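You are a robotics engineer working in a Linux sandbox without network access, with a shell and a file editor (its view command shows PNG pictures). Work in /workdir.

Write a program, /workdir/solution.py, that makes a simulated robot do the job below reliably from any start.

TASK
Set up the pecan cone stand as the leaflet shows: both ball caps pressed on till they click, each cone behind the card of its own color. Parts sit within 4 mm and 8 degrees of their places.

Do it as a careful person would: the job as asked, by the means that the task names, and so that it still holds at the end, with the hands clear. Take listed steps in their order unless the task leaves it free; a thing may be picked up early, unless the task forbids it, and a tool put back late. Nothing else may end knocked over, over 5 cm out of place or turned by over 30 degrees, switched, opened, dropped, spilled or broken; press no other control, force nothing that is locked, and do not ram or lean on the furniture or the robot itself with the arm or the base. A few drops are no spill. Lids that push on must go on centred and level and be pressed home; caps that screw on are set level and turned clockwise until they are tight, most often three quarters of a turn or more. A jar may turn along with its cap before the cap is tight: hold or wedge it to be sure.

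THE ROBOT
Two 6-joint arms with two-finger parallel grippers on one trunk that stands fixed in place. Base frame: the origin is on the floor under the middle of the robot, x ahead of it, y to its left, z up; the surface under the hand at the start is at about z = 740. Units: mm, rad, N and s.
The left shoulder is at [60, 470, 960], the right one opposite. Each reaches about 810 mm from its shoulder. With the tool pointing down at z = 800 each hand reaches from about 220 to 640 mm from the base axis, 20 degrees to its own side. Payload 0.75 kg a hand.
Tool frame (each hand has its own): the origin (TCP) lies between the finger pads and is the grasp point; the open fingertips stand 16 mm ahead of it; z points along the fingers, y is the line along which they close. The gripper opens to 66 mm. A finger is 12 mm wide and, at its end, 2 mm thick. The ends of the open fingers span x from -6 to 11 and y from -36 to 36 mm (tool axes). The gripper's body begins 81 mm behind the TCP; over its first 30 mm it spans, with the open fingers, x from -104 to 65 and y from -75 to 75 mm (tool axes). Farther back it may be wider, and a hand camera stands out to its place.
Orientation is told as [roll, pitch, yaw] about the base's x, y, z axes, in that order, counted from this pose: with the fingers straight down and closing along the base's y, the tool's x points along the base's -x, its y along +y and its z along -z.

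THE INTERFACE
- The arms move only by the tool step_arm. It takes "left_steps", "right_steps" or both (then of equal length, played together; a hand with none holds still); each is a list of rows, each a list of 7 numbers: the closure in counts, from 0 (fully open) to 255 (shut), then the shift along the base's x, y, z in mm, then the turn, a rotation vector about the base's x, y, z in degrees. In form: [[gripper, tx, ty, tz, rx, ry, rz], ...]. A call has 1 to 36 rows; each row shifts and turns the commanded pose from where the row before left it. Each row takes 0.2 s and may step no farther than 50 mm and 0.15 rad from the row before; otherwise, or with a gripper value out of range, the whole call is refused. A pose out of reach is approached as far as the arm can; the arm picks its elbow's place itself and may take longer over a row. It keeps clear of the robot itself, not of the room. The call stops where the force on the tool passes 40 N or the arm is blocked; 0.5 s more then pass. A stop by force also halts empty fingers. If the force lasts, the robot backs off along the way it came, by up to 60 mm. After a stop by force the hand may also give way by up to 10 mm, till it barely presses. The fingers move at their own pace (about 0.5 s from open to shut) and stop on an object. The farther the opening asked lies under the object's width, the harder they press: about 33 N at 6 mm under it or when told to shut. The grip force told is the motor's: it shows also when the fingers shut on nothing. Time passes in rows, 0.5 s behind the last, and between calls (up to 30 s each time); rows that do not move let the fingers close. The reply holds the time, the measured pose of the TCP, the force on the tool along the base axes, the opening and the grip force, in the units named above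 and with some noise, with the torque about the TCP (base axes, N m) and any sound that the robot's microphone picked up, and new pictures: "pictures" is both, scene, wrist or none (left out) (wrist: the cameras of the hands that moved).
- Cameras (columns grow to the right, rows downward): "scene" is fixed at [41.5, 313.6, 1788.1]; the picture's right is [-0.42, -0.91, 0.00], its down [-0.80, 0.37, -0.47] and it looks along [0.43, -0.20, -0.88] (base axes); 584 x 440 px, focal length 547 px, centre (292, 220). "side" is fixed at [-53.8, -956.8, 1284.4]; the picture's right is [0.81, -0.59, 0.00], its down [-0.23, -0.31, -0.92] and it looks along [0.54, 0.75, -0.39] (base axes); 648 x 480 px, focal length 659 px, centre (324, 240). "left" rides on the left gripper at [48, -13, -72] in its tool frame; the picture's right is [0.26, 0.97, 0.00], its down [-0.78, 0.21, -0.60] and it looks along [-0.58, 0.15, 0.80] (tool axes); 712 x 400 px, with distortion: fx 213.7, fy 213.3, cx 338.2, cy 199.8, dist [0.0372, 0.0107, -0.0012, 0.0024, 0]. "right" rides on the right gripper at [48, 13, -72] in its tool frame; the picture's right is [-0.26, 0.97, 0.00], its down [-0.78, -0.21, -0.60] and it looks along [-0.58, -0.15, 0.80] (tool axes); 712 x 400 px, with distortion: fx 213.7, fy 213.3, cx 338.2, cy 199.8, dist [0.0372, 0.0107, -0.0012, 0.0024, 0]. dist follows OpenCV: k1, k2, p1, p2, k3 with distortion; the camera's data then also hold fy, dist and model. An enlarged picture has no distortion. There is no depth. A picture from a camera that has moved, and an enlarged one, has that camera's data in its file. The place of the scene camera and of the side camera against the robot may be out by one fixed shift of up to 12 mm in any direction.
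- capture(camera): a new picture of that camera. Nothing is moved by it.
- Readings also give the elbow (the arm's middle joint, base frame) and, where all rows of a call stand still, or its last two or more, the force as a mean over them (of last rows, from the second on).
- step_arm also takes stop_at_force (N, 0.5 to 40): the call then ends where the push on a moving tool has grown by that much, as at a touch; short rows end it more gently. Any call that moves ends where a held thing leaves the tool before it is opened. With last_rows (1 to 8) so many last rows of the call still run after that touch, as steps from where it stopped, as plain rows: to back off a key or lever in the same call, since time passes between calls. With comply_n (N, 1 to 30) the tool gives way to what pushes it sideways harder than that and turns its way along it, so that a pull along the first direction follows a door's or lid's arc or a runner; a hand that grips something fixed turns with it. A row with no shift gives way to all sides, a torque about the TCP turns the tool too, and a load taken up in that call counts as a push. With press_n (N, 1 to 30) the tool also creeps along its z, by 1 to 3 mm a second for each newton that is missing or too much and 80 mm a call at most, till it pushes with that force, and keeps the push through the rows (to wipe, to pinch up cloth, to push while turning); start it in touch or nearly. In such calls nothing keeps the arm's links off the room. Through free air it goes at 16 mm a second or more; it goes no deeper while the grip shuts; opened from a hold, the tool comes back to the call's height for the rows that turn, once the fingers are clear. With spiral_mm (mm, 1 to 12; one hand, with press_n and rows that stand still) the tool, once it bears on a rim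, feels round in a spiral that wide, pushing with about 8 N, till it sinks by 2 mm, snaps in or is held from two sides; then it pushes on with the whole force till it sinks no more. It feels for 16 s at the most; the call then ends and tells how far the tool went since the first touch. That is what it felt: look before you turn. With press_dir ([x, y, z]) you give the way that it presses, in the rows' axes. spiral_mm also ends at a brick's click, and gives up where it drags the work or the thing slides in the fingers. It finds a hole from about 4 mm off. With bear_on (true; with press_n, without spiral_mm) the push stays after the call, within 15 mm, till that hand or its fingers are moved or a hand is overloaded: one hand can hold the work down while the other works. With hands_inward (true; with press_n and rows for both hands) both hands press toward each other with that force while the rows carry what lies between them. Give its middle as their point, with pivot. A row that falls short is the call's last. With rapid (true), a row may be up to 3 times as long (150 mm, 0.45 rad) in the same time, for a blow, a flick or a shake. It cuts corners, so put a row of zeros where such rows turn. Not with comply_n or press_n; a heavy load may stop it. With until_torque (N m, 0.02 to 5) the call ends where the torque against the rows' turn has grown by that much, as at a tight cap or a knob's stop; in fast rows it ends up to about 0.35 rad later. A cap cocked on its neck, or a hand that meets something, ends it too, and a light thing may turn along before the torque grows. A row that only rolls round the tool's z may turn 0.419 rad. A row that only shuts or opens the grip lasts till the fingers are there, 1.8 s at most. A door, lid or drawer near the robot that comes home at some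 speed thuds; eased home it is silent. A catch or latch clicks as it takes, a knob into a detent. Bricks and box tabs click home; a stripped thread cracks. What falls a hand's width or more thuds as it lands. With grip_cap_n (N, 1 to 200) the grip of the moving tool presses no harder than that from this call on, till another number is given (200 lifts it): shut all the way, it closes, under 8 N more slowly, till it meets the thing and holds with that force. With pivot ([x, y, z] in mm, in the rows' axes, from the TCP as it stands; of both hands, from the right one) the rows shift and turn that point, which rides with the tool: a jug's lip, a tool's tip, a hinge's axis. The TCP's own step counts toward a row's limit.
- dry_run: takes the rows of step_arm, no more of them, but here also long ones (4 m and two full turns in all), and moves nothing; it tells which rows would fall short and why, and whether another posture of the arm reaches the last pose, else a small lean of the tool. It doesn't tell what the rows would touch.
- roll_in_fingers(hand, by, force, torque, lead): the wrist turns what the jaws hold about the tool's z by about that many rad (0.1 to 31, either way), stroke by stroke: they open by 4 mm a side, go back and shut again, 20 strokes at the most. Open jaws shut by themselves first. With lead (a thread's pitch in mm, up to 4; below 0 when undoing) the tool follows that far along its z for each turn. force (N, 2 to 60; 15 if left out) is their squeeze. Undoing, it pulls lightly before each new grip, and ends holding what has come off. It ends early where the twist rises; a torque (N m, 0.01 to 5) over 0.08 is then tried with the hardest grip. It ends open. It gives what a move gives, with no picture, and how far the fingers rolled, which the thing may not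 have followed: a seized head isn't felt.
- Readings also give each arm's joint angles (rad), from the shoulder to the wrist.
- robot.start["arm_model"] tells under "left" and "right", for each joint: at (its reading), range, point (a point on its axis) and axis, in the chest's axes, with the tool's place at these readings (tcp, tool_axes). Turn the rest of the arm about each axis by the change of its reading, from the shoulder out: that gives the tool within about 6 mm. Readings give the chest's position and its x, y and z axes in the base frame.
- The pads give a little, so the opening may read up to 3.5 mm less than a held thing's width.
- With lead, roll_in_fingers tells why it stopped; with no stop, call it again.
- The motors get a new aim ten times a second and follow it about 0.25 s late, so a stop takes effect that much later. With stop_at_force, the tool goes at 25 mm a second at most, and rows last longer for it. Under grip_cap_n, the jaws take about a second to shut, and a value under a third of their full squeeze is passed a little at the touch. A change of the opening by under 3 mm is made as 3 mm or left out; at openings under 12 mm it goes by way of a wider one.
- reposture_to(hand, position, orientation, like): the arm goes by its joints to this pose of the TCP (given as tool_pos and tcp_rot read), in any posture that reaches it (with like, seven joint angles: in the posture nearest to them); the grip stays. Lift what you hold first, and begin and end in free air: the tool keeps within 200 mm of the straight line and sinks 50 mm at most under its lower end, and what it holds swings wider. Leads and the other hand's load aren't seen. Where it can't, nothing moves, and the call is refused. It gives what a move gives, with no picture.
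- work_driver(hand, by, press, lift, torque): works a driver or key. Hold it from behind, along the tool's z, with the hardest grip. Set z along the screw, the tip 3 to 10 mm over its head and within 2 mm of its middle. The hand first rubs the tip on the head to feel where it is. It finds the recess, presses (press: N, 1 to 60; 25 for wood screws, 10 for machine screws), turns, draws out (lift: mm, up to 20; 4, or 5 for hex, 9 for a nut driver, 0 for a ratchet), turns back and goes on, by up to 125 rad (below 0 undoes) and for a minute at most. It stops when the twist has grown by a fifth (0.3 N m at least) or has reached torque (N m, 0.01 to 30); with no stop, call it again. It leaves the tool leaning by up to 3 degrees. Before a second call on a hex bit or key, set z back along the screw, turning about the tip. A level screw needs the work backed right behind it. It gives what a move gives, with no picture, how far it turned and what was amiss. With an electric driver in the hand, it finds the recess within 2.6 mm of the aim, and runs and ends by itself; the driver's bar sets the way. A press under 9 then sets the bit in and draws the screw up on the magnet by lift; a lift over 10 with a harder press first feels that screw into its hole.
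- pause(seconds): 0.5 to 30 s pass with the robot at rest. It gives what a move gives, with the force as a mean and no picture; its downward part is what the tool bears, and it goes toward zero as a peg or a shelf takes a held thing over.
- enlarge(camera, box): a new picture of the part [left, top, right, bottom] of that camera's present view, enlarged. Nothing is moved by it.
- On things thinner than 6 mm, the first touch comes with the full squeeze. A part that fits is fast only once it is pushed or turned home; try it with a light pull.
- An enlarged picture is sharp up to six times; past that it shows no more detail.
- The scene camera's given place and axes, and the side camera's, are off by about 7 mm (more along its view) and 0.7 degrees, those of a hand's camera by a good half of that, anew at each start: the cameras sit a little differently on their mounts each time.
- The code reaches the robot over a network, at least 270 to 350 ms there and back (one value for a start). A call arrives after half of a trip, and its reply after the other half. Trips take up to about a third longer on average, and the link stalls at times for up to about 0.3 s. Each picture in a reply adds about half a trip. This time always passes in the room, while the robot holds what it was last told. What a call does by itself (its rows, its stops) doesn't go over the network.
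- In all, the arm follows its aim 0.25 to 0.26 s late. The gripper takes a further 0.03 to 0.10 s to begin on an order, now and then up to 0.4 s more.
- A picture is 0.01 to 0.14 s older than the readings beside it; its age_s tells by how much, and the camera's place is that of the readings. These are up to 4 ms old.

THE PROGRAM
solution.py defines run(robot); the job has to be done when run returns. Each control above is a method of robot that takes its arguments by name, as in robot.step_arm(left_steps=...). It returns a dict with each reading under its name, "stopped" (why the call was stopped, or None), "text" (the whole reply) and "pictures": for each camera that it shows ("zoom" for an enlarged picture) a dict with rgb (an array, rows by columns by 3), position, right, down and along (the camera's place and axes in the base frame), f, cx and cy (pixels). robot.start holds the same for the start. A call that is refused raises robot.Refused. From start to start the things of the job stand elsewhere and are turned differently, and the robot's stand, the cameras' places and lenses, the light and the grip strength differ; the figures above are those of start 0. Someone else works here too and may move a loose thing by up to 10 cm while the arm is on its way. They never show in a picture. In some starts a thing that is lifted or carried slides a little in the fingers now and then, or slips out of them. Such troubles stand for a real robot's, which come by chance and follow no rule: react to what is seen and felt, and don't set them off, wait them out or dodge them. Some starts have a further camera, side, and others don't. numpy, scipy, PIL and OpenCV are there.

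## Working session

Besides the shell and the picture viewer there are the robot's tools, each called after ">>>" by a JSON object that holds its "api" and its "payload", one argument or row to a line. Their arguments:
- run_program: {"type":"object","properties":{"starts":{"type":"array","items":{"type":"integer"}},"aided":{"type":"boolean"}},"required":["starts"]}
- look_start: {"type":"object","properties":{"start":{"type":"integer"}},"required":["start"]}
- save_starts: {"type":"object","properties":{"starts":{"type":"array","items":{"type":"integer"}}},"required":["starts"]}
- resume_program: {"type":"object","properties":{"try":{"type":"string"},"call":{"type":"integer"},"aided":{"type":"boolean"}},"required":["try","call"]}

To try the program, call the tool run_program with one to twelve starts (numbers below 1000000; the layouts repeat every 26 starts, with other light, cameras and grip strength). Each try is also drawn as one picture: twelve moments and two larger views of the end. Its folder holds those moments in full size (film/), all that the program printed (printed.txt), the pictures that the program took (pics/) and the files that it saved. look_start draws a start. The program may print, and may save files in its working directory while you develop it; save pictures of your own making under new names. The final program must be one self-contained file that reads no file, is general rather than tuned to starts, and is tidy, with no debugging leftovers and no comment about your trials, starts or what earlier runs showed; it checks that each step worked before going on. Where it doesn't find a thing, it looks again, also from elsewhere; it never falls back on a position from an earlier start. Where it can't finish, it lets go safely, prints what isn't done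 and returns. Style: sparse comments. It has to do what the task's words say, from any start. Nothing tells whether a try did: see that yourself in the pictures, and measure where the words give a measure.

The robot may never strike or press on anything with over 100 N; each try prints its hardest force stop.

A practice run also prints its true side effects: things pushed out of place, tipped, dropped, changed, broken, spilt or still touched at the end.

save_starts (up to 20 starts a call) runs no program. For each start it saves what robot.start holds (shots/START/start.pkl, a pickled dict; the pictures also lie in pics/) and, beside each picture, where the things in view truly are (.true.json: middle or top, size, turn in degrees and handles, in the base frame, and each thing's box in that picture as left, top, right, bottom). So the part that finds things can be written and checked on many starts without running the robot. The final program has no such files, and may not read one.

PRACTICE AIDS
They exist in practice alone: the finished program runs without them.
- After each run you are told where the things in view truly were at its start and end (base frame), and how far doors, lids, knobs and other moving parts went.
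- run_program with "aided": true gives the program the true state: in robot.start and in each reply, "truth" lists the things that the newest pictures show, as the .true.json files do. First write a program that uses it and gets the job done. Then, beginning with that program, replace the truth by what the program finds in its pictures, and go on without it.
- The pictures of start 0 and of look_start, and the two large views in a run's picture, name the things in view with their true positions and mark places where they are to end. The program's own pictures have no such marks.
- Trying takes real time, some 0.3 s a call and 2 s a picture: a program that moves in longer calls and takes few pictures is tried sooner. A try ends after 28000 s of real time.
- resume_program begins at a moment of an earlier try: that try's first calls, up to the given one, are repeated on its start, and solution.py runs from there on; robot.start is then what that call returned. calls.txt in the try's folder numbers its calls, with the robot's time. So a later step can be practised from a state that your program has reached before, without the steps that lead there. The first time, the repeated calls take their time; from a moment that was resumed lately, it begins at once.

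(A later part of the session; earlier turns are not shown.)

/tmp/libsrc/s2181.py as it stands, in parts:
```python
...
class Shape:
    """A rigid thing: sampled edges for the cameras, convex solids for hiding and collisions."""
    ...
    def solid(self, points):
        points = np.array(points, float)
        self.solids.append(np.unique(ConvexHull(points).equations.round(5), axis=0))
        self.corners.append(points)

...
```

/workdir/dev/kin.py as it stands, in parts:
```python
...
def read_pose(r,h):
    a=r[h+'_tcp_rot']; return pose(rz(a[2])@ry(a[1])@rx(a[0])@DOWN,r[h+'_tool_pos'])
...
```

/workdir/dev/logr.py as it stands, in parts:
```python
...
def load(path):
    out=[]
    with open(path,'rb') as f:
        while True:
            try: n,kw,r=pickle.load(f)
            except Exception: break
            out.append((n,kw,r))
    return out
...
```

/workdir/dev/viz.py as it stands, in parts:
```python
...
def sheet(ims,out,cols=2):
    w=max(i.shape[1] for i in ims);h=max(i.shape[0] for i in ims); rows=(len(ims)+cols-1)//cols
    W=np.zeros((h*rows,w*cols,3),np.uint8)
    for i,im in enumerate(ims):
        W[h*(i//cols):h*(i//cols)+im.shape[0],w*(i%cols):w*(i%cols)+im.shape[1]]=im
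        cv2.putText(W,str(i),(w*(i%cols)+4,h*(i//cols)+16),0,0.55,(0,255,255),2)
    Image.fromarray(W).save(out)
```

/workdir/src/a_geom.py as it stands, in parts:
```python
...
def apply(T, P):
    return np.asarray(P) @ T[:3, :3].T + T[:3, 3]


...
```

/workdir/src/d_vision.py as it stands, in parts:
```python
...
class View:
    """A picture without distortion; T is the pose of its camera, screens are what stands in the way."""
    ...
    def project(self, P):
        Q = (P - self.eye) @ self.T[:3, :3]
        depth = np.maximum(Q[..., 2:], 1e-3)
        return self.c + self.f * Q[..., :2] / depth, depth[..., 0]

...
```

```bash
cd /workdir; cat src/d_vision.py
```

```text
# ---------------------------------------------------------------- vision

BINS = 16


def tone(rgb):
    """Brightness and two hues, on scales that don't depend on the light."""
    L = np.log(rgb + 25)
    return np.stack([L.mean(-1), 1.6 * (L[..., 0] - L[..., 1]), 1.6 * (L[..., 2] - L[..., 1])], -1)


def edge_distances(img):
    """For each direction of brightening, then for either sense, the distance to such an edge in half pixels."""
    F = cv2.GaussianBlur(tone(img), (0, 0), 0.8)
    F = F - 0.7 * cv2.GaussianBlur(F, (0, 0), 4)
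    gx, gy = (cv2.Sobel(F, cv2.CV_32F, *d, scale=1 / 8) for d in ((1, 0), (0, 1)))
    a = 0.5 * np.arctan2(2 * (gx * gy).sum(-1), (gx * gx - gy * gy).sum(-1))
    g = gx * np.cos(a)[..., None] + gy * np.sin(a)[..., None]
    a = a + np.pi * (g[..., 0] < 0)
    size = norm(g, axis=-1)
    low = max(0.008, 2.2 * np.median(size))
    dx, dy = (np.clip(size * f(a) * 10000, -3e4, 3e4).astype(np.int16) for f in (np.cos, np.sin))
    found = cv2.Canny(dx, dy, low * 10000, low * 16000, L2gradient=True) > 0
    rows, cols = np.nonzero(found)
    a = a[found]
    maps = np.empty((BINS + BINS // 2,) + found.shape, np.uint8)
    for k in range(BINS):
        mask = np.ones(found.shape, np.uint8)
        hit = abs(wrap(a - k * 2 * np.pi / BINS)) < rad(21)
        mask[rows[hit], cols[hit]] = 0
        maps[k] = np.minimum(2 * cv2.distanceTransform(mask, cv2.DIST_L2, 3) + 0.5, 255)
    maps[BINS:] = np.minimum(maps[:BINS // 2], maps[BINS // 2:BINS])
    return maps


class View:
    """A picture without distortion; T is the pose of its camera, screens are what stands in the way."""

    def __init__(self, picture):
        self.rgb = np.asarray(picture["rgb"])
        self.h, self.w = self.rgb.shape[:2]
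        self.f = float(picture["f"])
        self.c = np.array([picture["cx"], picture["cy"]], float) - 0.5
        self.T = camera_pose(picture)
        self.smooth = cv2.GaussianBlur(self.rgb.astype(np.float32), (0, 0), 0.7)
        self.grain = float(np.median(norm(np.diff(tone(self.smooth[::5]), axis=1), axis=-1)))
        self.screens, self.paints = [], {}

    @property
    def eye(self):
        return self.T[:3, 3]

    @cached_property
    def distances(self):
        return edge_distances(self.smooth)

    def painted(self, paint):
        if not self.paints:
            r, g, b = np.moveaxis(np.log(self.smooth + 12), -1, 0)
            light = np.percentile(g[::4, ::4], 75)
            self.paints = {"red": (r - g > 0.62) & (g - b < 0.33 * (r - g)), "green": (g - r > 0.1) & (g - b > 0.2),
                           "blue": (b - r > 0.15) & (b > g), "dark": g < light - 0.5,
                           "white": (r - b < 0.42) & (abs(r - g) < 0.25) & (g > light - 0.6)}
        return self.paints[paint]

    def project(self, P):
        Q = (P - self.eye) @ self.T[:3, :3]
        depth = np.maximum(Q[..., 2:], 1e-3)
        return self.c + self.f * Q[..., :2] / depth, depth[..., 0]

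    def pixels(self, P):
        """Rows and columns of points, and which of them lie in the picture."""
        uv = self.project(P)[0] + 0.5
        u, v = np.clip(uv[..., 0], 0, self.w - 1), np.clip(uv[..., 1], 0, self.h - 1)
        return v.astype(np.int32), u.astype(np.int32), (u == uv[..., 0]) & (v == uv[..., 1])

    def closeness(self, P, bins, width):
        v, u, shown = self.pixels(P)
        near = (1 / (1 + (np.arange(256) / (2 * width)) ** 2)).astype(np.float32)
        return np.where(shown, near[self.distances[bins, v, u]], 0.25)

    def covered(self, things=()):
        mask = np.zeros((self.h, self.w), np.uint8)
        for thing in self.screens + list(things):
            for corners in thing.shape.corners:
                uv, depth = self.project(apply(thing.T, corners))
                if depth.min() > 3:
                    cv2.fillConvexPoly(mask, cv2.convexHull(uv.astype(np.int32)), 1)
        return mask > 0

    def inside(self, uv, margin=3):
        return (uv > margin).all(-1) & (uv < np.array([self.w, self.h]) - 1 - margin).all(-1)

    def slopes(self, P):
        """How the pixels of points move as the points do."""
        Q = (P - self.eye) @ self.T[:3, :3]
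        R = self.T[:3, :3].T
        return (R[None, :2] - (Q[:, :2] / Q[:, 2:])[:, :, None] * R[2]) * (self.f / Q[:, 2])[:, None, None]


def camera_pose(picture):
    return squared_up(pose(np.column_stack([picture[k] for k in ("right", "down", "along")]), picture["position"]))


def in_sight(eye, P, things):
    clear = np.ones(len(P), bool)
    for thing in things:
        back = inv(thing.T)
        clear &= ~hides(thing.shape, apply(back, eye), apply(back, P), thing.blur)
    return clear


class Trace:
    """The edge points of some things that a view should show; with others None, wherever they fall."""

    def __init__(self, view, things, others=(), pitch=5.0, most=400):
        rows = [np.zeros((0, 11))]
        screens = list(things) if others is None else list({id(t): t for t in (*things, *others, *view.screens)}.values())
        for i, thing in enumerate(things):
            eye = apply(inv(thing.T), view.eye)
            E = thing.shape.seen_from(eye)
            P = apply(thing.T, E[:, :3])
            uv, depth = view.project(P)
            ahead = view.project(P + E[:, 3:6] @ thing.T[:3, :3].T * E[:, 9:10])[0]
            ok = (view.inside(uv) | (others is None)) & (depth > 15)
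            walked = np.cumsum(np.minimum(norm(ahead - uv, axis=1), pitch) * ok) // pitch
            ok &= np.diff(walked, prepend=0) > 0
            E, P = E[ok], P[ok]
            if len(E):
                ok = ~hides(thing.shape, eye, E[:, :3], -0.4) & (P[:, 2] > TABLE - 3)
                ok &= in_sight(view.eye, P, [t for t in screens if t is not thing])
                rows.append(np.c_[E[ok, :9], E[ok, 10], np.full(ok.sum(), i)])
        rows = np.vstack(rows)
        if len(rows) > most:
            rows = rows[np.linspace(0, len(rows) - 1, most).astype(int)]
        self.view, self.things, self.rows = view, list(things), rows
        self.signed, self.owner = rows[:, 9] > 0, rows[:, 10].astype(int)
        self.update()

    def __len__(self):
        return len(self.rows)

    def update(self):
        T = np.array([t.T for t in self.things])[self.owner]
        turn = lambda v: np.einsum("nij,nj->ni", T[:, :3, :3], v)
        self.P = turn(self.rows[:, :3]) + T[:, :3, 3]
        self.uv, self.depth = self.view.project(self.P)
        self.J = self.view.slopes(self.P)
        self.along = unit(np.einsum("nij,nj->ni", self.J, turn(self.rows[:, 3:6])))
        self.across = self.along[:, ::-1] * [1, -1]
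        into = np.einsum("nij,nj->ni", self.J, turn(self.rows[:, 6:9]))
        self.across *= np.where((into * self.across).sum(1) < 0, -1, 1)[:, None]

    def bins(self):
        k = np.round(np.arctan2(self.across[:, 1], self.across[:, 0]) * BINS / (2 * np.pi)).astype(int)
        return np.where(self.signed, k % BINS, BINS + k % (BINS // 2))

    def motion(self, pivot):
        """Shifts across the edges, in pixels, for a twist of the things about pivot."""
        n = np.einsum("ni,nij->nj", self.across, self.J)
        return np.c_[n, np.cross(self.P - pivot, n)]

    def measure(self, reach):
        """Offsets to the edges in the picture, across each edge, and how clear these are."""
        half = int(2 * reach) + 3
        s = np.arange(-half, half + 1) * 0.5
        grid = (self.uv[:, None, None] + self.along[:, None, None] * np.array([-1.5, 0, 1.5])[None, :, None, None]
                + self.across[:, None, None] * s[None, None, :, None]).reshape(-1, len(s), 2).astype(np.float32)
        strip = cv2.remap(self.view.smooth, grid, None, cv2.INTER_LINEAR, borderMode=cv2.BORDER_REPLICATE)
        strip = strip.reshape(len(self), 3, len(s), 3).mean(1)
        g = (strip[:, 2:] - strip[:, :-2]) / (strip.mean(1, keepdims=True) + 25)
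        g = np.stack([g.mean(-1), 1.6 * (g[..., 0] - g[..., 1]), 1.6 * (g[..., 2] - g[..., 1])], -1)
        size = norm(g, axis=-1)
        size *= ~self.signed[:, None] | (g[..., 0] > 0)
        mid, left, right = size[:, 1:-1], size[:, :-2], size[:, 2:]
        peak = (mid > left) & (mid >= right) & (mid > max(0.012, 1.3 * self.view.grain))
        s = s[2:-2]
        k = np.argmax(peak * np.sqrt(np.minimum(mid, 0.1)) * np.exp(-0.5 * (s / (0.6 * reach)) ** 2), 1)
        i = np.arange(len(self))
        mid, left, right = mid[i, k], left[i, k], right[i, k]
        offset = s[k] + 0.25 * (right - left) / np.maximum(2 * mid - left - right, 1e-9) * peak[i, k]
        return offset, peak[i, k] * np.minimum(mid / 0.04, 1)

    def hits(self):
        """How well each point lies on an edge, from 0 to 1."""
        if not len(self):
            return np.zeros(0)
        self.update()
        offset, clear = self.measure(2.5)
        return clear * np.exp(-(offset / 1.5) ** 4)


def support(traces, thing=None):
    """The share of the points that lie on an edge, a little less where they are few."""
    hits = [t.hits()[[thing in (None, t.things[i]) for i in t.owner]] for t in traces if len(t)]
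    hits = np.concatenate(hits + [np.zeros(0)])
    return float(hits.sum() / (len(hits) + 4))


def spread(shift, turn, R=None):
    """The square root of a twist's covariance: mm and degrees along the axes R."""
    L = np.diag(np.r_[np.ones(3) * shift, np.ones(3) * rad(turn)])
    return L if R is None else np.kron(np.eye(2), R) @ L


def sliding(shift, turn):
    return spread((shift, shift, 0), (0, 0, turn))[:, [0, 1, 5]]


class Freedom:
    """Views or things that may move together by the twist L @ z about pivot, with z of unit spread."""

    def __init__(self, members, L, pivot):
        self.members, self.L, self.pivot = list(members), L, np.array(pivot, float)
        self.z = np.zeros(L.shape[1])

    def set(self, z):
        M = twist(self.L @ z, self.pivot) @ inv(twist(self.L @ self.z, self.pivot))
        self.z = np.array(z)
        for member in self.members:
            member.T = M @ member.T

    def moves(self, trace):
        return np.array([t in self.members for t in trace.things], float)[trace.owner] - (trace.view in self.members)

    def motion(self, trace):
        moves = self.moves(trace)
        if not moves.any():
            return np.zeros((len(trace), len(self.z)))
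        return moves[:, None] * trace.motion(self.pivot + (self.L @ self.z)[:3]) @ self.L


def refine(traces, freedoms, reaches=(4, 3, 2, 2)):
    """Moves the freedoms till the edges fit; gives the covariance that is left."""
    traces = [t for t in traces if len(t)]
    cuts = np.cumsum([len(f.z) for f in freedoms])
    H = np.eye(cuts[-1])
    for reach in reaches if traces else ():
        J, r, w = [], [], []
        for trace in traces:
            trace.update()
            offset, clear = trace.measure(reach)
            J.append(np.hstack([f.motion(trace) for f in freedoms]))
            r.append(offset)
            w.append(clear)
        J, r, w = np.vstack(J), np.concatenate(r), np.concatenate(w)
        z = np.concatenate([f.z for f in freedoms])
        step = np.zeros(len(z))
        for scale in (reach * 0.6, reach * 0.4, reach * 0.3):
            weight = w / (1 + ((r - J @ step) / scale) ** 2) ** 2
            H = (J.T * weight) @ J + np.eye(len(z))
            step = np.linalg.solve(H, J.T @ (weight * r) - z)
        for f, part in zip(freedoms, np.split(z + step, cuts[:-1])):
            f.set(part)
    for trace in traces:
        trace.update()
    return np.linalg.inv(H)


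def search(traces, freedom, tries=900):
    """Finds the best fit within the freedom's spread, by a swarm of guesses that narrows down."""
    traces = [t for t in traces if len(t) and freedom.moves(t).any()]
    if not traces:
        return
    total = sum(np.count_nonzero(freedom.moves(t)) for t in traces)
    now = twist(freedom.L @ freedom.z, freedom.pivot)
    sets, J = [], []
    for t in traces:
        t.update()
        pick = np.flatnonzero(freedom.moves(t))
        pick = pick[np.linspace(0, len(pick) - 1, max(1, min(len(pick), 160 * len(pick) // total))).astype(int)]
        sets.append((t.view, t.P[pick], t.bins()[pick]))
        J.append(freedom.motion(t)[pick])
    J = np.vstack(J)
    gain, axes = np.linalg.eigh(J.T @ J / len(J))
    gain = np.sqrt(np.maximum(gain, 1e-12))

    def score(zs, width):
        xi = zs @ freedom.L.T
        R, shift = Rotation.from_rotvec(xi[:, 3:]).as_matrix(), xi[:, None, :3]
        fit = 0
        for view, P, bins in sets:
            if view in freedom.members:
                Q = apply(now, (P - freedom.pivot - shift) @ R + freedom.pivot)
            else:
                Q = (apply(inv(now), P) - freedom.pivot) @ R.transpose(0, 2, 1) + shift + freedom.pivot
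            fit = fit + view.closeness(Q, bins, width).sum(1)
        return fit / len(J) - 0.004 * (zs * zs).sum(1)

    rng = np.random.default_rng(1)
    zs = np.vstack([freedom.z, freedom.z + rng.normal(size=(2 * tries, len(gain)))])
    width = max(gain.max() / 3.5, 2.0)
    while True:
        best = zs[np.argsort(-score(zs, width))[:tries // 30]]
        if width < 1.6:
            break
        jitter = rng.normal(size=(30 * len(best), len(gain))) * np.minimum(0.6 * width / gain, 0.5) @ axes.T
        zs = np.vstack([best, np.repeat(best, 30, 0) + jitter])
        width *= 0.7
    freedom.set(best[0])


def put(group, T):
    """Moves things together, so that the first comes to T."""
    M = T @ inv(group[0].T)
    for thing in group:
        thing.T = squared_up(M @ thing.T)


def paint_share(traces, thing):
    """How much of what lies just within the thing's edges has its colour."""
    shares = [np.zeros(0)]
    for t in traces:
        if len(t) and thing in t.things:
            u, v = (t.uv + 2.5 * t.across + 0.5)[t.owner == t.things.index(thing)].astype(int).T
            shares.append(t.view.painted(thing.paint)[np.clip(v, 0, t.view.h - 1), np.clip(u, 0, t.view.w - 1)])
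    shares = np.concatenate(shares)
    return float(shares.sum() / (len(shares) + 1))


def quality(traces, thing):
    """How sure it is, from 0 to 1, that the thing and those traced with it lie where they are put."""
    if thing.paint in (None, "white"):
        return support(traces)
    return support(traces) * min(1, paint_share(traces, thing) / 0.55)


def likely_places(view, group, centre, size, level, others):
    """Poses on a level at which the edges of a group of things might lie, the likeliest first."""
    root = group[0]
    step = 3 if root.shape.radius < 80 else 6
    grid = np.mgrid[-size[0]:size[0] + 1:step, -size[1]:size[1] + 1:step].transpose(1, 2, 0) + centre[:2]
    covered = view.covered(others)
    height = level + apply(root.rest, root.shape.middle)[2]
    v, u, shown = view.pixels(np.dstack([grid, np.full(grid.shape[:2], height)]))
    if root.paint:
        shown &= cv2.blur((view.painted(root.paint) & ~covered).astype(np.float32), (5, 5))[v, u] > 0.3
    if not shown.any():
        return []
    centre = grid[shown].mean(0)
    rows, cols = (np.flatnonzero(shown.any(axis)) for axis in (1, 0))
    grid, shown = (a[rows[0]:rows[-1] + 1, cols[0]:cols[-1] + 1] for a in (grid, shown))
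    width = 0.7 * step * view.f / norm(np.r_[centre, level] - view.eye)
    near = (255 / (1 + (np.arange(256) / (2 * width)) ** 2)).astype(np.uint8)[view.distances]
    near[:, covered] = 64
    K = np.array([[view.f, 0, view.c[0]], [0, view.f, view.c[1]], [0, 0, 1]]) @ view.T[:3, :3].T
    yaws = rad(np.arange(0, root.period, 5))
    fits = np.zeros((len(yaws),) + shown.shape, np.float32)
    for fit, yaw in zip(fits, yaws):
        put(group, at(*centre, level, yaw) @ root.rest)
        trace = Trace(view, group, None, pitch=3, most=70)
        for P, k in zip(trace.P + np.r_[grid[0, 0] - centre, 0] - view.eye, trace.bins()):
            fit += cv2.warpPerspective(near[k], K @ np.c_[step * Y, step * X, P], shown.shape[::-1],
                                       flags=cv2.WARP_INVERSE_MAP | cv2.INTER_NEAREST, borderValue=64)
        fit *= shown / (255 * max(len(trace), 1))
    places = []
    while len(places) < 7 and fits.max() > 0.36:
        i, *cell = np.unravel_index(fits.argmax(), fits.shape)
        places.append(at(*grid[tuple(cell)], level, yaws[i]) @ root.rest)
        fits[(abs(wrap(yaws - yaws[i])) < 0.4)[:, None, None] & (norm(grid - grid[tuple(cell)], axis=2) < 18)] = 0
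    return places


def detect(view, group, centre, size, others, level=TABLE):
    """Fits of a group of things that rests somewhere in an area, each as quality and pose."""
    root, before = group[0], view.T
    found = []
    for T in likely_places(view, group, np.array(centre, float), size, level, others):
        put(group, T)
        ray = turn_onto(Z, unit(root.middle - view.eye))
        doubt = spread((0.1, 0.1, view.doubt[0]), view.doubt[1], ray)
        freedoms = [Freedom(group, sliding(5, 4), root.middle), Freedom([view], doubt, root.middle)]
        refine([Trace(view, group, others, most=150)], freedoms, (6, 4, 3))
        trace = Trace(view, group, others, most=9999)
        refine([trace], freedoms, (3, 2))
        shown = len(trace) / max(len(Trace(view, group, None, most=9999)), 1)
        found.append((quality([trace], root) * min(1, 0.45 + shown), root.T))
        view.T = before
    return sorted(found, key=lambda fit: -fit[0])
```

```bash
cd /workdir; cat dev/cal.py dev/det.py dev/basic.py dev/logr.py dev/viz.py dev/lib.py dev/fing.py; cat solution.py; ls /tmp/*.py
```

```text
import sys,time,pickle; sys.path.insert(0,'dev')
from lib import *; from logr import load,pic; from viz import *; import kin
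class A: pass
SIG=np.r_[rad([1.5,1,1,3,2,3]),[.01,.01],[4,4,6],rad([.4,.4,.4]),2.]
def eye_of(a,q,p):
    q=q+p[:6]; q[1:3]+=p[6:8]*(levers(a.side,q)[1:3,:2].sum(1)-[.4,.25])/.25
    return at(0,0,p[14])@forward(a.side,q)@twist(p[8:14],a.told[:3,3])@a.told
class Cal:
    def __init__(s,a): s.a=a; s.z=np.zeros(15); s.views=[]
    def set(s,z):
        for v in s.views: v.T=squared_up(eye_of(s.a,v.q,z*SIG)@inv(eye_of(s.a,v.q,s.z*SIG))@v.T)
        s.z=z
    def J(s,v):
        T=eye_of(s.a,v.q,s.z*SIG)
        return np.array([untwist(eye_of(s.a,v.q,(s.z+d)*SIG)@inv(T),T[:3,3]) for d in np.eye(15)*1e-3]).T*1e3
    def motion(s,t):
        if t.view not in s.views: return np.zeros((len(t),15))
        return -t.motion(t.view.eye)@s.J(t.view)
ims=[]; OUT={}
for d in sorted(glob.glob('runs/009_*')):
    L=load(d+'/log.pkl'); V=[]; W=[]; F=[]; arms={}
    for h in SIDES:
        a=arms[h]=A(); a.side=SIDES[h]; a.told=inv(kin.read_pose(L[0][2],h))@camera_pose(L[0][2]['pictures'][h]); a.cal=Cal(a)
    for n,kw,r in L:
        if 'right_tool_pos' in r: last=r
        if n=='enlarge':
            v=View(pic(r['pictures']['zoom'])); v.doubt=(12,.5); v.cam=kw['camera']
            if v.cam in ('scene','side'): V.append(v)
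            else:
                a=v.a=arms[v.cam]; v.q=inverse(a.side,v.T@inv(a.told)); v.wd=last[v.cam+'_gripper_width']; (W if kw['box'][0]==119 else F).append(v)
    known=[]; t0=time.time()
    for kind,paint,n in (('rack',None,1),('base',None,1),('shelf',None,2),('sign','dark',1),('cone','red',2),('cone','green',2),('cone','blue',2),('cap','red',2)):
        g=stocked_rack() if kind=='rack' else [Thing(kind,paint,np.eye(4))]
        Fd=sorted([f for v in V if v.cam=='scene' for f in detect(v,g,(520,0),(330,520),known)],key=lambda f:-f[0]); got=[]
        for q,T in Fd:
            m=apply(T,g[0].shape.middle)
            if all(norm(m-o[1])>(30 if kind=='cap' else 45) for o in got): got.append((q,m,T))
        for q,m,T in got[:n]:
            if q>.68: g=stocked_rack() if kind=='rack' else [Thing(kind,paint,np.eye(4))]; put(g,T); known+=g
        print(kind,[round(q,2) for q,m,T in got[:n+1]],end=' ')
    print('%.1fs'%(time.time()-t0)); t0=time.time()
    fam=lambda r:[r]+[t for t in known if t.on is r]
    roots=[t for t in known if t.on is None]
    FR=[Freedom(fam(r),sliding(3,1.5),r.middle) for r in roots]+[Freedom(known,sliding(15,.8),np.array([500,0,740.]))]
    TR=[]
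    for c in ('scene','side'):
        vs=[v for v in V if v.cam==c]; f=Freedom(vs,spread(9,.7),vs[0].eye); T=[Trace(v,known) for v in vs]
        if c=='side': search(T,Freedom(vs,spread(12,.9),vs[0].eye))
        TR+=T; FR.append(f); refine(TR,FR,(5,4,3))
    FR+=[a.cal for a in arms.values()]
    C=refine(TR,FR,(2,)); log=[]
    for v in W:
        a=v.a; v.T=eye_of(a,v.q,a.cal.z*SIG); k=sum(len(f.z) for f in FR[:FR.index(a.cal)]); J=a.cal.J(v)
        S=J@C[k:k+15,k:k+15]@J.T+spread(2.5,.5)**2
        if not a.cal.views: S+=spread((12,12,0),0)**2
        Ls=np.linalg.cholesky(S)*1.3
        f=Freedom([v],Ls,v.eye); T0=v.T; t=Trace(v,known); search([t],f,1500); t=Trace(v,known); refine([t],[f],(5,4,3,2)); sup=support([t]); err=untwist(v.T@inv(T0),v.eye); log.append('%.2f(%.0f,%.1f)'%(sup,norm(err[:3]),deg(norm(err[3:]))))
        if sup<.5: continue
        own=Freedom([v],spread(.4,.08),v.eye); own.z=np.linalg.solve(own.L,untwist(v.T@inv(T0),T0[:3,3])); own.pivot=T0[:3,3].copy(); v.own=own
        a.cal.views.append(v); FR.append(own); TR.append(t); C=refine(TR,FR,(3,2))
    TR=[Trace(t.view,known) for t in TR]; C=refine(TR,FR,(3,2,2))
    print(' '.join(log),'%.1fs'%(time.time()-t0))
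    for h,a in arms.items():
        p=a.cal.z*SIG; k=sum(len(f.z) for f in FR[:FR.index(a.cal)]); sd=np.sqrt(np.diag(C)[k:k+15])*SIG
        R=np.array([v.own.L@v.own.z for v in a.cal.views]); print(h,deg(p[:8]),p[8:11],deg(p[11:14]),p[14].round(1),'res',R[:,:3].std().round(2),deg(R[:,3:].std()).round(3))
        a.mount=twist(p[8:14],a.told[:3,3])@a.told; a.p=p
    print('sd',deg(sd[:8]),sd[8:11],deg(sd[11:14]),sd[14].round(1)); print([(t.kind,*t.middle[:2].round(1).tolist()) for t in roots[:4]])
    ims+=[draw([Trace(v,known)],1) for v in W]
    for v in V+W+F: v.__dict__.pop('distances',None); v.paints={}
    OUT[d]=dict(mount={h:a.mount for h,a in arms.items()},p={h:a.p for h,a in arms.items()},fixed=[(v.cam,v.T) for v in V],wrist=[(v.cam,v.T) for v in W],known=[(t.kind,t.paint,t.T) for t in known])
pickle.dump(OUT,open('/tmp/cal.pkl','wb'))
sheet(ims[:16:2],'/tmp/a.png',2)
import sys,time; sys.path.insert(0,'dev')
from lib import *; from logr import load,pic; from viz import *
ims=[]
for d in sorted(glob.glob('runs/009_*')):
    L=load(d+'/log.pkl'); V=[]
    for n,kw,r in L:
        if n=='enlarge' and kw['camera']=='scene':
            v=View(pic(r['pictures']['zoom'])); v.doubt=(12,.5); V.append(v)
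    known=[]; print(d,[round(v.grain,4) for v in V])
    for kind,paint,n in (('rack',None,1),('base',None,1),('shelf',None,2),('sign','dark',1),('cone','red',2),('cone','green',2),('cone','blue',2),('cap','red',2)):
        t0=time.time(); g=stocked_rack() if kind=='rack' else [Thing(kind,paint,np.eye(4))]
        F=sorted([f for v in V for f in detect(v,g,(520,0),(330,520),known)],key=lambda f:-f[0]); got=[]
        for q,T in F:
            m=apply(T,g[0].shape.middle)
            if all(norm(m-o[1])>20 for o in got): got.append((q,m,T))
        for q,m,T in got[:n]:
            g=stocked_rack() if kind=='rack' else [Thing(kind,paint,np.eye(4))]; put(g,T); known+=g
        print(' ',kind,paint,'%.1fs'%(time.time()-t0),[(round(q,2),int(m[0]),int(m[1]),int(deg(yaw_of(T)))) for q,m,T in got[:n+1]])
    ims+=[draw([Trace(v,known)],1) for v in V]
sheet(ims[:9],'/tmp/a.png',3); sheet(ims[9:],'/tmp/b.png',3)
import numpy as np
from kin import *
class Bot:
    def __init__(s,robot):
        s.robot=robot; s.last=robot.start
        s.cmd={}; s.grip={'left':0,'right':0}
        for h in SH:
            T=read_pose(s.last,h); s.cmd[h]=pose(DOWN,T[:3,3]+[0,0,8])
    def T(s,h): return read_pose(s.last,h)
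    def rows(s,h,Ts):
        out=[]; A=s.cmd[h]
        for B in Ts:
            out.append([int(s.grip[h])]+[float(v) for v in B[:3,3]-A[:3,3]]+[float(v) for v in np.degrees(rv(B[:3,:3]@A[:3,:3].T))]); A=B
        s.cmd[h]=A; return out
    def go(s,goals,step=35,still=0,line=False,n=None,**kw):
        Q={h:(ik(h,s.cmd[h]),ik(h,T)) for h,T in goals.items()}
        if n is None:
            n=1
            for h,T in goals.items():
                n=max(n,np.linalg.norm(T[:3,3]-s.cmd[h][:3,3])*1.25/step,np.linalg.norm(rv(T[:3,:3]@s.cmd[h][:3,:3].T))/0.1,abs(Q[h][1]-Q[h][0]).max()/0.1)
            n=int(np.ceil(n))
        R={}
        for h,T in goals.items():
            A=s.cmd[h]
            if line: Ts=[pose(rot(rv(T[:3,:3]@A[:3,:3].T)*t)@A[:3,:3],A[:3,3]+(T[:3,3]-A[:3,3])*t) for t in np.arange(1,n+1)/n]
            else: Ts=[fk(h,Q[h][0]+(Q[h][1]-Q[h][0])*t) for t in np.arange(1,n+1)/n]
            R[h]=s.rows(h,Ts+[T]*still)
        for i in range(0,n+still,36):
            s.last=s.robot.step_arm(**{h+'_steps':R[h][i:i+36] for h in R},**kw)
            if s.last['stopped']: print('STOPPED',s.last['stopped'])
        if hasattr(s.robot,'note'): s.robot.note(cmd={h:T.copy() for h,T in s.cmd.items()})
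        return s.last
    def zoom_at(s,cam,P,mag):
        p=s.robot.start['pictures'][cam]; d=np.array(P)-p['position']; z=d@p['along']
        u,v=p['cx']+p['f']*(d@p['right'])/z,p['cy']+p['f']*(d@p['down'])/z
        H,W=p['rgb'].shape[:2]; w,hh=W/mag/2,H/mag/2
        u=np.clip(u,w,W-w); v=np.clip(v,hh,H-hh)
        return s.robot.enlarge(camera=cam,box=[int(u-w),int(v-hh),int(u+w),int(v+hh)])
import pickle,time,numpy as np,cv2
class Log:
    """wraps the robot and records each call"""
    def __init__(s,robot,name='log.pkl'):
        s.r=robot; s.f=open(name,'wb'); s.Refused=robot.Refused; s.start=robot.start; s.n=0; s.put('start',{},robot.start)
    def put(s,name,kw,r,note=None):
        r=dict(r); pics={}
        for c,p in (r.get('pictures') or {}).items():
            p=dict(p); p['png']=cv2.imencode('.png',p.pop('rgb'))[1]; pics[c]=p
        r['pictures']=pics
        pickle.dump((name,kw,r),s.f); s.f.flush()
    def note(s,**kw):
        pickle.dump(('note',kw,{}),s.f); s.f.flush()
    def __getattr__(s,name):
        def call(**kw):
            r=getattr(s.r,name)(**kw); s.n+=1; s.put(name,kw,r); return r
        return call
def load(path):
    out=[]
    with open(path,'rb') as f:
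        while True:
            try: n,kw,r=pickle.load(f)
            except Exception: break
            out.append((n,kw,r))
    return out
def pic(p):
    p=dict(p); p['rgb']=cv2.imdecode(p['png'],1); return p
import numpy as np, cv2
from PIL import Image
def draw(traces,s=2,meas=True):
    v=traces[0].view
    im=cv2.resize(v.rgb,None,fx=s,fy=s,interpolation=cv2.INTER_CUBIC)
    for t in traces:
        if not len(t): continue
        t.update(); o,c=t.measure(2)
        for p,oo,cc in zip(t.uv,o,c):
            col=(0,255,0) if (abs(oo)<1.3 and cc>0) else (255,0,255)
            cv2.circle(im,tuple(int(round(x*16)) for x in (p+.5)*s-.5),int(16*(1.0 if s<1.5 else 1.3)),col,-1,cv2.LINE_AA,4)
    return im
def sheet(ims,out,cols=2):
    w=max(i.shape[1] for i in ims);h=max(i.shape[0] for i in ims); rows=(len(ims)+cols-1)//cols
    W=np.zeros((h*rows,w*cols,3),np.uint8)
    for i,im in enumerate(ims):
        W[h*(i//cols):h*(i//cols)+im.shape[0],w*(i%cols):w*(i%cols)+im.shape[1]]=im
        cv2.putText(W,str(i),(w*(i%cols)+4,h*(i//cols)+16),0,0.55,(0,255,255),2)
    Image.fromarray(W).save(out)
import glob,os
_src=''.join(open(f).read() for f in sorted(glob.glob('/workdir/src/[a-z]_*.py')))
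os.makedirs('/tmp/libsrc',exist_ok=True); _p=f'/tmp/libsrc/s{os.getpid()}.py'; open(_p,'w').write(_src)
exec(compile(_src,_p,'exec'))
np.set_printoptions(precision=2,suppress=True,linewidth=200)
import sys,glob,pickle; sys.path.insert(0,'dev')
for f in ('a_geom','b_shape','d_vision'): exec(open(f'src/{f}.py').read())
from logr import load,pic; import kin; from viz import *
from scipy.optimize import least_squares
np.set_printoptions(precision=2,suppress=True,linewidth=200)
# collect views in the read tool frame
G=[]
for d in sorted(glob.glob('runs/009_*'))+['runs/007_start0']:
    L=load(d+'/log.pkl'); grp={'left':[],'right':[]}
    for n,kw,r in L[:40]:
        if 'right_tool_pos' in r: last=r
        if n=='enlarge' and kw['camera'] in grp and kw['box'] in ([60,60,652,392],[0,0,712,400]):
            h=kw['camera']; v=View(pic(r['pictures']['zoom'])); v.T=inv(kin.read_pose(last,h))@v.T; v.wd=last[h+'_gripper_width']
            if v.wd>5: grp[h].append(v)
    for h in grp:
        for v in grp[h]: v.T=grp[h][0].T.copy(); v.told=v.T.copy()
        G.append((d,h,grp[h]))
# lines in finger frame (tip at z=16), with the side that is finger
P0=np.array([ [-0.4,0,15.0, -20,5.5,-40], [8.5,2,16, 18,20,-36], [8.5,0,16, -0.4,0,15], [16.5,-50.5,7.5, 27,0,0]],float)
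INTO=[X,-X,-Z]
def samples(P,w,eye):
    out=[]
    for s in (1,-1):
        m=np.array([1,s,1.]); sh=np.array([0,w/2,0])
        for i,l in enumerate(P[:3]):
            n=[14,10,3][i]; t=np.linspace([.06,.06,.25][i],[.95,.8,.75][i],n)[:,None]
            a,b=(l[:3]+sh)*m,(l[3:]+sh)*m
            sg=0 if (i==0 and s*eye[1]>w/2-3) else 1
            out.append(np.c_[a+t*(b-a),np.tile(unit(b-a),(n,1)),np.tile(-INTO[i]*m,(n,1)),np.ones(n),np.zeros(n),np.full(n,sg)])
        cx,cz,r,y1=P[3,:4]; d=np.array([eye[0]-cx,eye[2]-cz]); a=np.arctan2(d[1],d[0])+np.arccos(r/norm(d))
        for y in np.linspace(20,26,4): out.append(np.r_[(np.array([cx+r*np.cos(a),y,cz+r*np.sin(a)])+sh)*m,Y,np.cos(a),0,np.sin(a),1,0,1][None])
        for b in np.linspace(a-.3,-1.2,8): out.append(np.r_[(np.array([cx+r*np.cos(b),y1,cz+r*np.sin(b)])+sh)*m,-np.sin(b),0,np.cos(b),np.cos(b)*.5,s,np.sin(b)*.5,1,0,1][None])
    return np.vstack(out)
def trace(v,P):
    t=Trace.__new__(Trace); t.view=v; t.things=[Thing('f',None,np.eye(4))]; t.rows=samples(P,v.wd,v.eye); t.signed=t.rows[:,9]>0; t.owner=np.zeros(len(t.rows),int); t.update(); return t
P=P0.copy(); xs=np.zeros((len(G),6))
def setv(g,x):
    for v in g[2]: v.T=twist(x,v.told[:3,3])@v.told
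for k,g in enumerate(G):
    T=[trace(v,P) for v in g[2]]; f=Freedom(g[2],spread(4,0.5),g[2][0].eye); search(T,f); refine(T,[f],(8,6,4,3)); xs[k]=f.L@f.z
for it,reach in enumerate((12,10,8,6,4,3,2)):
    M=[]
    for k,g in enumerate(G):
        setv(g,xs[k])
        for v in g[2]:
            t=trace(v,P); o,c=t.measure(reach); c=(c>.99)*v.inside(t.uv)*t.rows[:,11]; M.append((k,v,t.uv+o[:,None]*t.across,t.across,c))
    def res(x):
        Pn=x[:P.size].reshape(P.shape); X_=x[P.size:].reshape(-1,6); r=[(Pn-P0).ravel()/10,(X_/[4,4,4,.008,.008,.008]).ravel(),(Pn[2,[0,2]]-[8.5,16])*100,X_.mean(0)[3:]/.0005]
        for k,g in enumerate(G): setv(g,X_[k])
        for k,v,uv,n,c in M:
            r.append(((v.project(samples(Pn,v.wd,v.eye)[:,:3])[0]-uv)*n).sum(1)*c*2)
        return np.concatenate(r)
    s=least_squares(res,np.r_[P.ravel(),xs.ravel()],loss='cauchy',f_scale=reach/2,max_nfev=6); P=s.x[:P.size].reshape(P.shape); xs=s.x[P.size:].reshape(-1,6); r=res(s.x); print(reach,np.median(abs(r))/2,flush=True)
print(P)
for g,x in zip(G,xs): print(g[0][-2:],g[1],x[:3],deg(x[3:]),g[2][0].told[:3,3],g[2][0].eye)
sheet([draw([trace(v,P)],1) for g in G[:3] for v in g[2]],'/tmp/a.png',2)
import sys,time; sys.path.insert(0,'/workdir/dev')
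import numpy as np
from kin import *
from logr import Log
from basic import Bot
def rpy(R):
    M=R@DOWN.T
    return [float(np.arctan2(M[2,1],M[2,2])),float(-np.arcsin(M[2,0])),float(np.arctan2(M[1,0],M[0,0]))]
def run(robot):
    t0=time.time()
    robot=Log(robot); b=Bot(robot)
    park={'left':tool((300,400,1080),-15),'right':tool((300,-470,1080),0)}
    for h in park:
        b.last=robot.reposture_to(hand=h,position=[float(v) for v in park[h][:3,3]],orientation=rpy(park[h][:3,:3])); b.cmd[h]=park[h].copy()
        robot.note(cmd={h:park[h]})
    cams=robot.start['pictures']
    for c in ('scene','side'):
        if c in cams:
            robot.capture(camera=c)
            for P in ((480,300,750),(450,30,750),(540,-260,750)):
                p=cams[c]; d=np.linalg.norm(np.array(P)-p['position'])
                b.zoom_at(c,P,max(1,p['rgb'].shape[1]*d/p['f']/560))
    for g in (0,200):
        b.grip={'left':g,'right':g}; b.go(park,still=5)
        for h in park: robot.enlarge(camera=h,box=[60,60,652,392])
    b.grip={'left':0,'right':0}
    V=[((420,-300,960),0,0,0),((430,-250,960),90,0,0),((430,-250,960),-70,0,0),((450,-120,960),-30,30,50),((330,-120,950),50,0,0),((400,-80,950),50,35,50),((300,-100,940),140,20,50),((330,-330,980),20,35,30)]
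    for h,s in (('right',1),('left',-1)):
        for p,yaw,lean,az in V:
            p=(p[0],p[1] if s>0 else 80-p[1],p[2])
            b.go({h:tool(p,s*yaw,lean,s*az)},still=2)
            robot.enlarge(camera=h,box=[119,0,593,266])
        b.go({h:park[h]})
    rng=np.random.default_rng(int(time.time()))
    for i in range(14):
        G={}
        for h,s in (('right',1),('left',-1)):
            while True:
                T=tool((rng.uniform(280,600),-s*rng.uniform(200,420),rng.uniform(960,1050)),s*rng.uniform(-40,100),rng.uniform(-10,65),s*rng.uniform(-20,60))
                q=ik(h,T)
                if q is not None and q[4]>0.4 and q[2]>0.75 and abs(q[3])<1.5 and abs(q[5])<2.4 and q[1]>-0.7 and q[4]<1.9 and -s*(T[1,3]-200*T[1,2])<480: break
            G[h]=T
        b.go(G,still=2)
    print('wall',time.time()-t0,'sim',b.last['time_s'],list(cams))
/tmp/cal.py
/tmp/det.py
/tmp/fing.py
/tmp/fing2.py
/tmp/fit0.py
/tmp/fit1.py
/tmp/fit2.py
/tmp/id.py
/tmp/id2.py
/tmp/stat.py
/tmp/stat2.py
/tmp/t.py
/tmp/tri.py
```

View /workdir/start0/pics/000_scene.png

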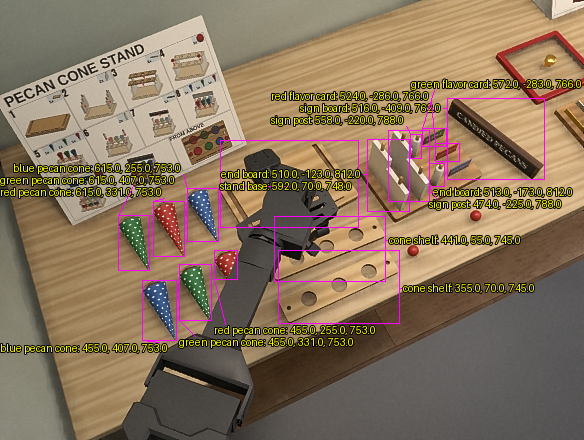

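View /workdir/start0/pics/000_side.png

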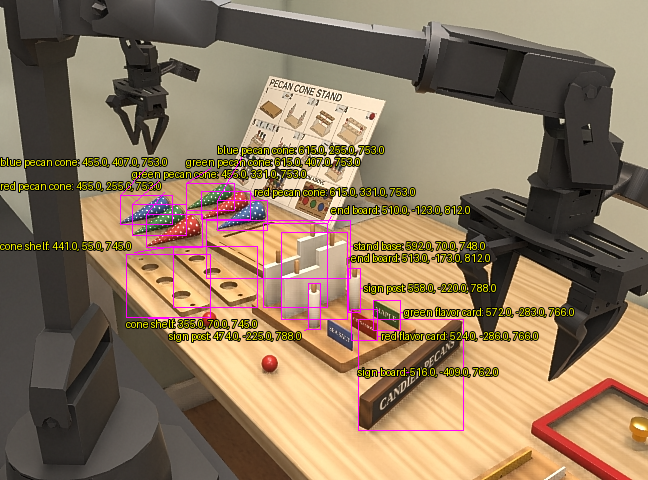

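```bash
cd /workdir; ls /tmp/g*.png; cat dev/kin.py; python3 - <<'E'
import sys; sys.path.insert(0,'dev')
from logr import load
L=load('runs/007_start0/log.pkl')
print([(i,n,kw.get('camera'),kw.get('box')) for i,(n,kw,r) in enumerate(L) if n in('enlarge','capture')][:60])
E
```

```text
/tmp/g00.png
/tmp/g01.png
/tmp/g02.png
/tmp/g03.png
/tmp/g04.png
/tmp/g05.png
/tmp/g06.png
/tmp/g07.png
/tmp/g08.png
/tmp/g09.png
/tmp/g10.png
/tmp/g11.png
/tmp/g12.png
/tmp/g13.png
/tmp/g14.png
/tmp/g15.png
/tmp/g16.png
/tmp/g17.png
/tmp/g18.png
/tmp/g19.png
/tmp/g20.png
/tmp/g21.png
/tmp/g22.png
/tmp/g23.png
/tmp/g24.png
/tmp/g25.png
import numpy as np
from scipy.spatial.transform import Rotation
SIGN={'left':-1.0,'right':1.0}
SH={'left':np.array([60.,470,960]),'right':np.array([60.,-470,960])}
UP,FORE,HAND,BEND=305.94,300.0,199.7,0.1974
LIM=np.array([[-3.054,3.054],[-1.815,1.2217],[0.035,3.106],[-3.054,3.054],[-1.8326,2.199],[-3.054,3.054]])
def rx(a): c,s=np.cos(a),np.sin(a); return np.array([[1,0,0],[0,c,-s],[0,s,c]])
def ry(a): c,s=np.cos(a),np.sin(a); return np.array([[c,0,s],[0,1,0],[-s,0,c]])
def rz(a): c,s=np.cos(a),np.sin(a); return np.array([[c,-s,0],[s,c,0],[0,0,1]])
DOWN=np.diag([-1.,1,-1])
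def pose(R=None,p=(0,0,0)):
    T=np.eye(4)
    if R is not None: T[:3,:3]=R
    T[:3,3]=p; return T
def inv(T): return pose(T[:3,:3].T,-T[:3,:3].T@T[:3,3])
def rv(R): return Rotation.from_matrix(R).as_rotvec()
def rot(v): return Rotation.from_rotvec(v).as_matrix()
def read_pose(r,h):
    a=r[h+'_tcp_rot']; return pose(rz(a[2])@ry(a[1])@rx(a[0])@DOWN,r[h+'_tool_pos'])
def read_q(r,h): return np.delete(np.array(r[h+'_joint angles'],float),2)
def chain(h,q):
    s=SIGN[h]; R0=rz(s*q[0]); e=SH[h]+R0@ry(q[1]+BEND)[:,2]*UP
    R2=R0@ry(q[1]+q[2]); w=e+R2[:,2]*FORE; R3=R2@rz(s*q[3]); R4=R3@ry(q[4]); R=R4@rz(s*q[5])
    T=pose(R,w+R[:,2]*HAND)
    ax=np.array([[0,0,s],R0[:,1],R0[:,1],s*R2[:,2],R3[:,1],s*R[:,2]]); pt=np.array([SH[h],SH[h],e,w,w,w])
    return T,ax,pt
def fk(h,q): return chain(h,q)[0]
def jac(h,q):
    T,ax,pt=chain(h,q); return np.vstack([np.cross(ax,T[:3,3]-pt).T,ax.T])
def ik(h,T,like=None):
    s=SIGN[h]; w=T[:3,3]-HAND*T[:3,2]-SH[h]; d=np.linalg.norm(w)
    if d>UP+FORE-0.5: return None
    az=np.arctan2(w[1],w[0]); el=np.arctan2(np.hypot(w[0],w[1]),w[2])
    a=np.arccos((UP*UP+d*d-FORE*FORE)/(2*UP*d)); b=np.arccos((FORE*FORE+d*d-UP*UP)/(2*FORE*d))
    q1=el-a-BEND; q2=el+b-q1
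    M=(rz(az)@ry(el+b)).T@T[:3,:3]
    q4=np.arccos(np.clip(M[2,2],-1,1)); q3=np.arctan2(M[1,2],M[0,2]); q5=np.arctan2(M[2,1],-M[2,0])
    wrap=lambda x:(x+np.pi)%(2*np.pi)-np.pi
    A=np.array([s*az,q1,q2,s*q3,q4,s*q5]); B=np.array([s*az,q1,q2,wrap(s*q3+np.pi),-q4,wrap(s*q5+np.pi)])
    if like is None: return A
    return A if abs(A-like).sum()<=abs(B-like).sum() else B
def tool(p,yaw=0,lean=0,az=None):
    """yaw of hand (deg), lean outward (deg) towards azimuth az"""
    az=np.radians(yaw if az is None else az)
    return pose(rot(np.array([np.sin(az),-np.cos(az),0])*np.radians(lean))@rz(np.radians(yaw))@DOWN,p)
[(3, 'enlarge', 'left', [0, 0, 712, 400]), (4, 'enlarge', 'left', [218, 100, 458, 235]), (5, 'enlarge', 'right', [0, 0, 712, 400]), (6, 'enlarge', 'right', [218, 100, 458, 235]), (9, 'enlarge', 'left', [0, 0, 712, 400]), (10, 'enlarge', 'left', [218, 100, 458, 235]), (11, 'enlarge', 'right', [0, 0, 712, 400]), (12, 'enlarge', 'right', [218, 100, 458, 235]), (15, 'enlarge', 'left', [0, 0, 712, 400]), (16, 'enlarge', 'left', [218, 100, 458, 235]), (17, 'enlarge', 'right', [0, 0, 712, 400]), (18, 'enlarge', 'right', [218, 100, 458, 235]), (21, 'enlarge', 'left', [0, 0, 712, 400]), (22, 'enlarge', 'left', [218, 100, 458, 235]), (23, 'enlarge', 'right', [0, 0, 712, 400]), (24, 'enlarge', 'right', [218, 100, 458, 235]), (207, 'enlarge', 'side', [117, 22, 549, 342]), (210, 'enlarge', 'side', [117, 22, 549, 342]), (213, 'enlarge', 'side', [117, 22, 549, 342]), (216, 'enlarge', 'side', [117, 22, 549, 342]), (219, 'enlarge', 'side', [117, 22, 549, 342]), (222, 'enlarge', 'side', [117, 22, 549, 342]), (225, 'enlarge', 'side', [117, 22, 549, 342]), (228, 'enlarge', 'side', [117, 22, 549, 342]), (231, 'enlarge', 'side', [117, 22, 549, 342]), (234, 'enlarge', 'side', [117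, 22, 549, 342])]
```

```bash
cd /workdir; cat > /tmp/grip.py <<'E'
import sys; sys.path.insert(0,'dev')
from lib import *; from logr import load,pic; from viz import *; import kin
def finger_pts(s,w):
    P=[(x,y,16) for x in (-1.5,8.5) for y in (0,2)]+[(x,y,0) for x in (-7,11.5) for y in (1,7.5)]+[(-21,5,-40),(-21,12,-40),(20,5,-36),(20,22,-36),(26,7,-52),(26,29,-52),(-21,6,-75),(-21,29,-75),(22,6,-75),(22,29,-75)]
    return [(x,s*(y+w/2),z) for x,y,z in P]
def grip(w,side):
    s=Shape()
    for k in (1,-1): s.solid(finger_pts(k,w))
    s.box((-38,38),(-76,76),(-97,-72))
    s.box((-32,32),(-38,38),(-170,-97))
    s.box((-24,24),(-38,38),(-215,-170))
    s.box((30,66),(13*side-18,13*side+18),(-100,-62))
    s.solid([(x,y,z) for x,z in ((-55,-100),(-98,-88),(-106,-112),(-66,-130)) for y in (-23,23)])
    s.solid([(x,y,z) for x,z in ((-30,-110),(-66,-110),(-66,-135),(-30,-135)) for y in (-20,20)])
    return s
def wire(im,v,T,shape,col):
    for c in shape.corners:
        uv=v.project(apply(T,c))[0]; h=cv2.convexHull(uv.astype(np.float32))[:,0]
        cv2.polylines(im,[np.round(h*16).astype(np.int32)],True,col,1,cv2.LINE_AA,4)
L=load('runs/007_start0/log.pkl'); G=[]
for i,(n,kw,r) in enumerate(L):
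    if 'right_tool_pos' in r: last=r
    if n=='enlarge' and kw['camera']=='side': G.append((View(pic(r['pictures']['zoom'])),kin.read_pose(last,'right'),last['right_gripper_width']))
for v,T,w in G: print(T[:3,3],T[:3,2],T[:3,0],w)
ims=[]
for k in map(int,sys.argv[1:]):
    v,T,w=G[k]; im=v.rgb.copy(); wire(im,v,T,grip(w,1),(255,0,255)); ims.append(im)
sheet(ims,'/tmp/a.png',2)
E
python3 /tmp/grip.py 0 1 2 3
```

```text
[ 399.8 -349.9  950.2] [-0.03  0.   -1.  ] [-0.87  0.49  0.03] 65.9
[ 399.8 -351.7  950.1] [-0.03 -0.   -1.  ] [-0.97 -0.25  0.03] 65.9
[ 398.7 -351.6  950.3] [-0.04 -0.01 -1.  ] [-0.5  -0.87  0.03] 65.9
[ 400.2 -352.6  950.5] [-0.03 -0.02 -1.  ] [ 0.25 -0.97  0.02] 65.9
[ 400.8 -351.3  949.6] [-0.02 -0.02 -1.  ] [ 0.86 -0.5  -0.  ] 65.9
[ 400.6 -351.4  949.7] [-0.02 -0.02 -1.  ] [ 0.86 -0.5  -0.  ] 0.0
[ 398.7 -350.9  950. ] [-0.03 -0.02 -1.  ] [ 0.27 -0.96  0.01] 0.0
[ 397.5 -351.3  950.4] [-0.03 -0.01 -1.  ] [-0.5  -0.87  0.03] 0.0
[ 398.  -351.1  950.7] [-0.03 -0.01 -1.  ] [-0.96 -0.26  0.03] 0.0
[ 400.  -350.6  950.1] [-0.03  0.   -1.  ] [-0.87  0.5   0.02] 0.0
```

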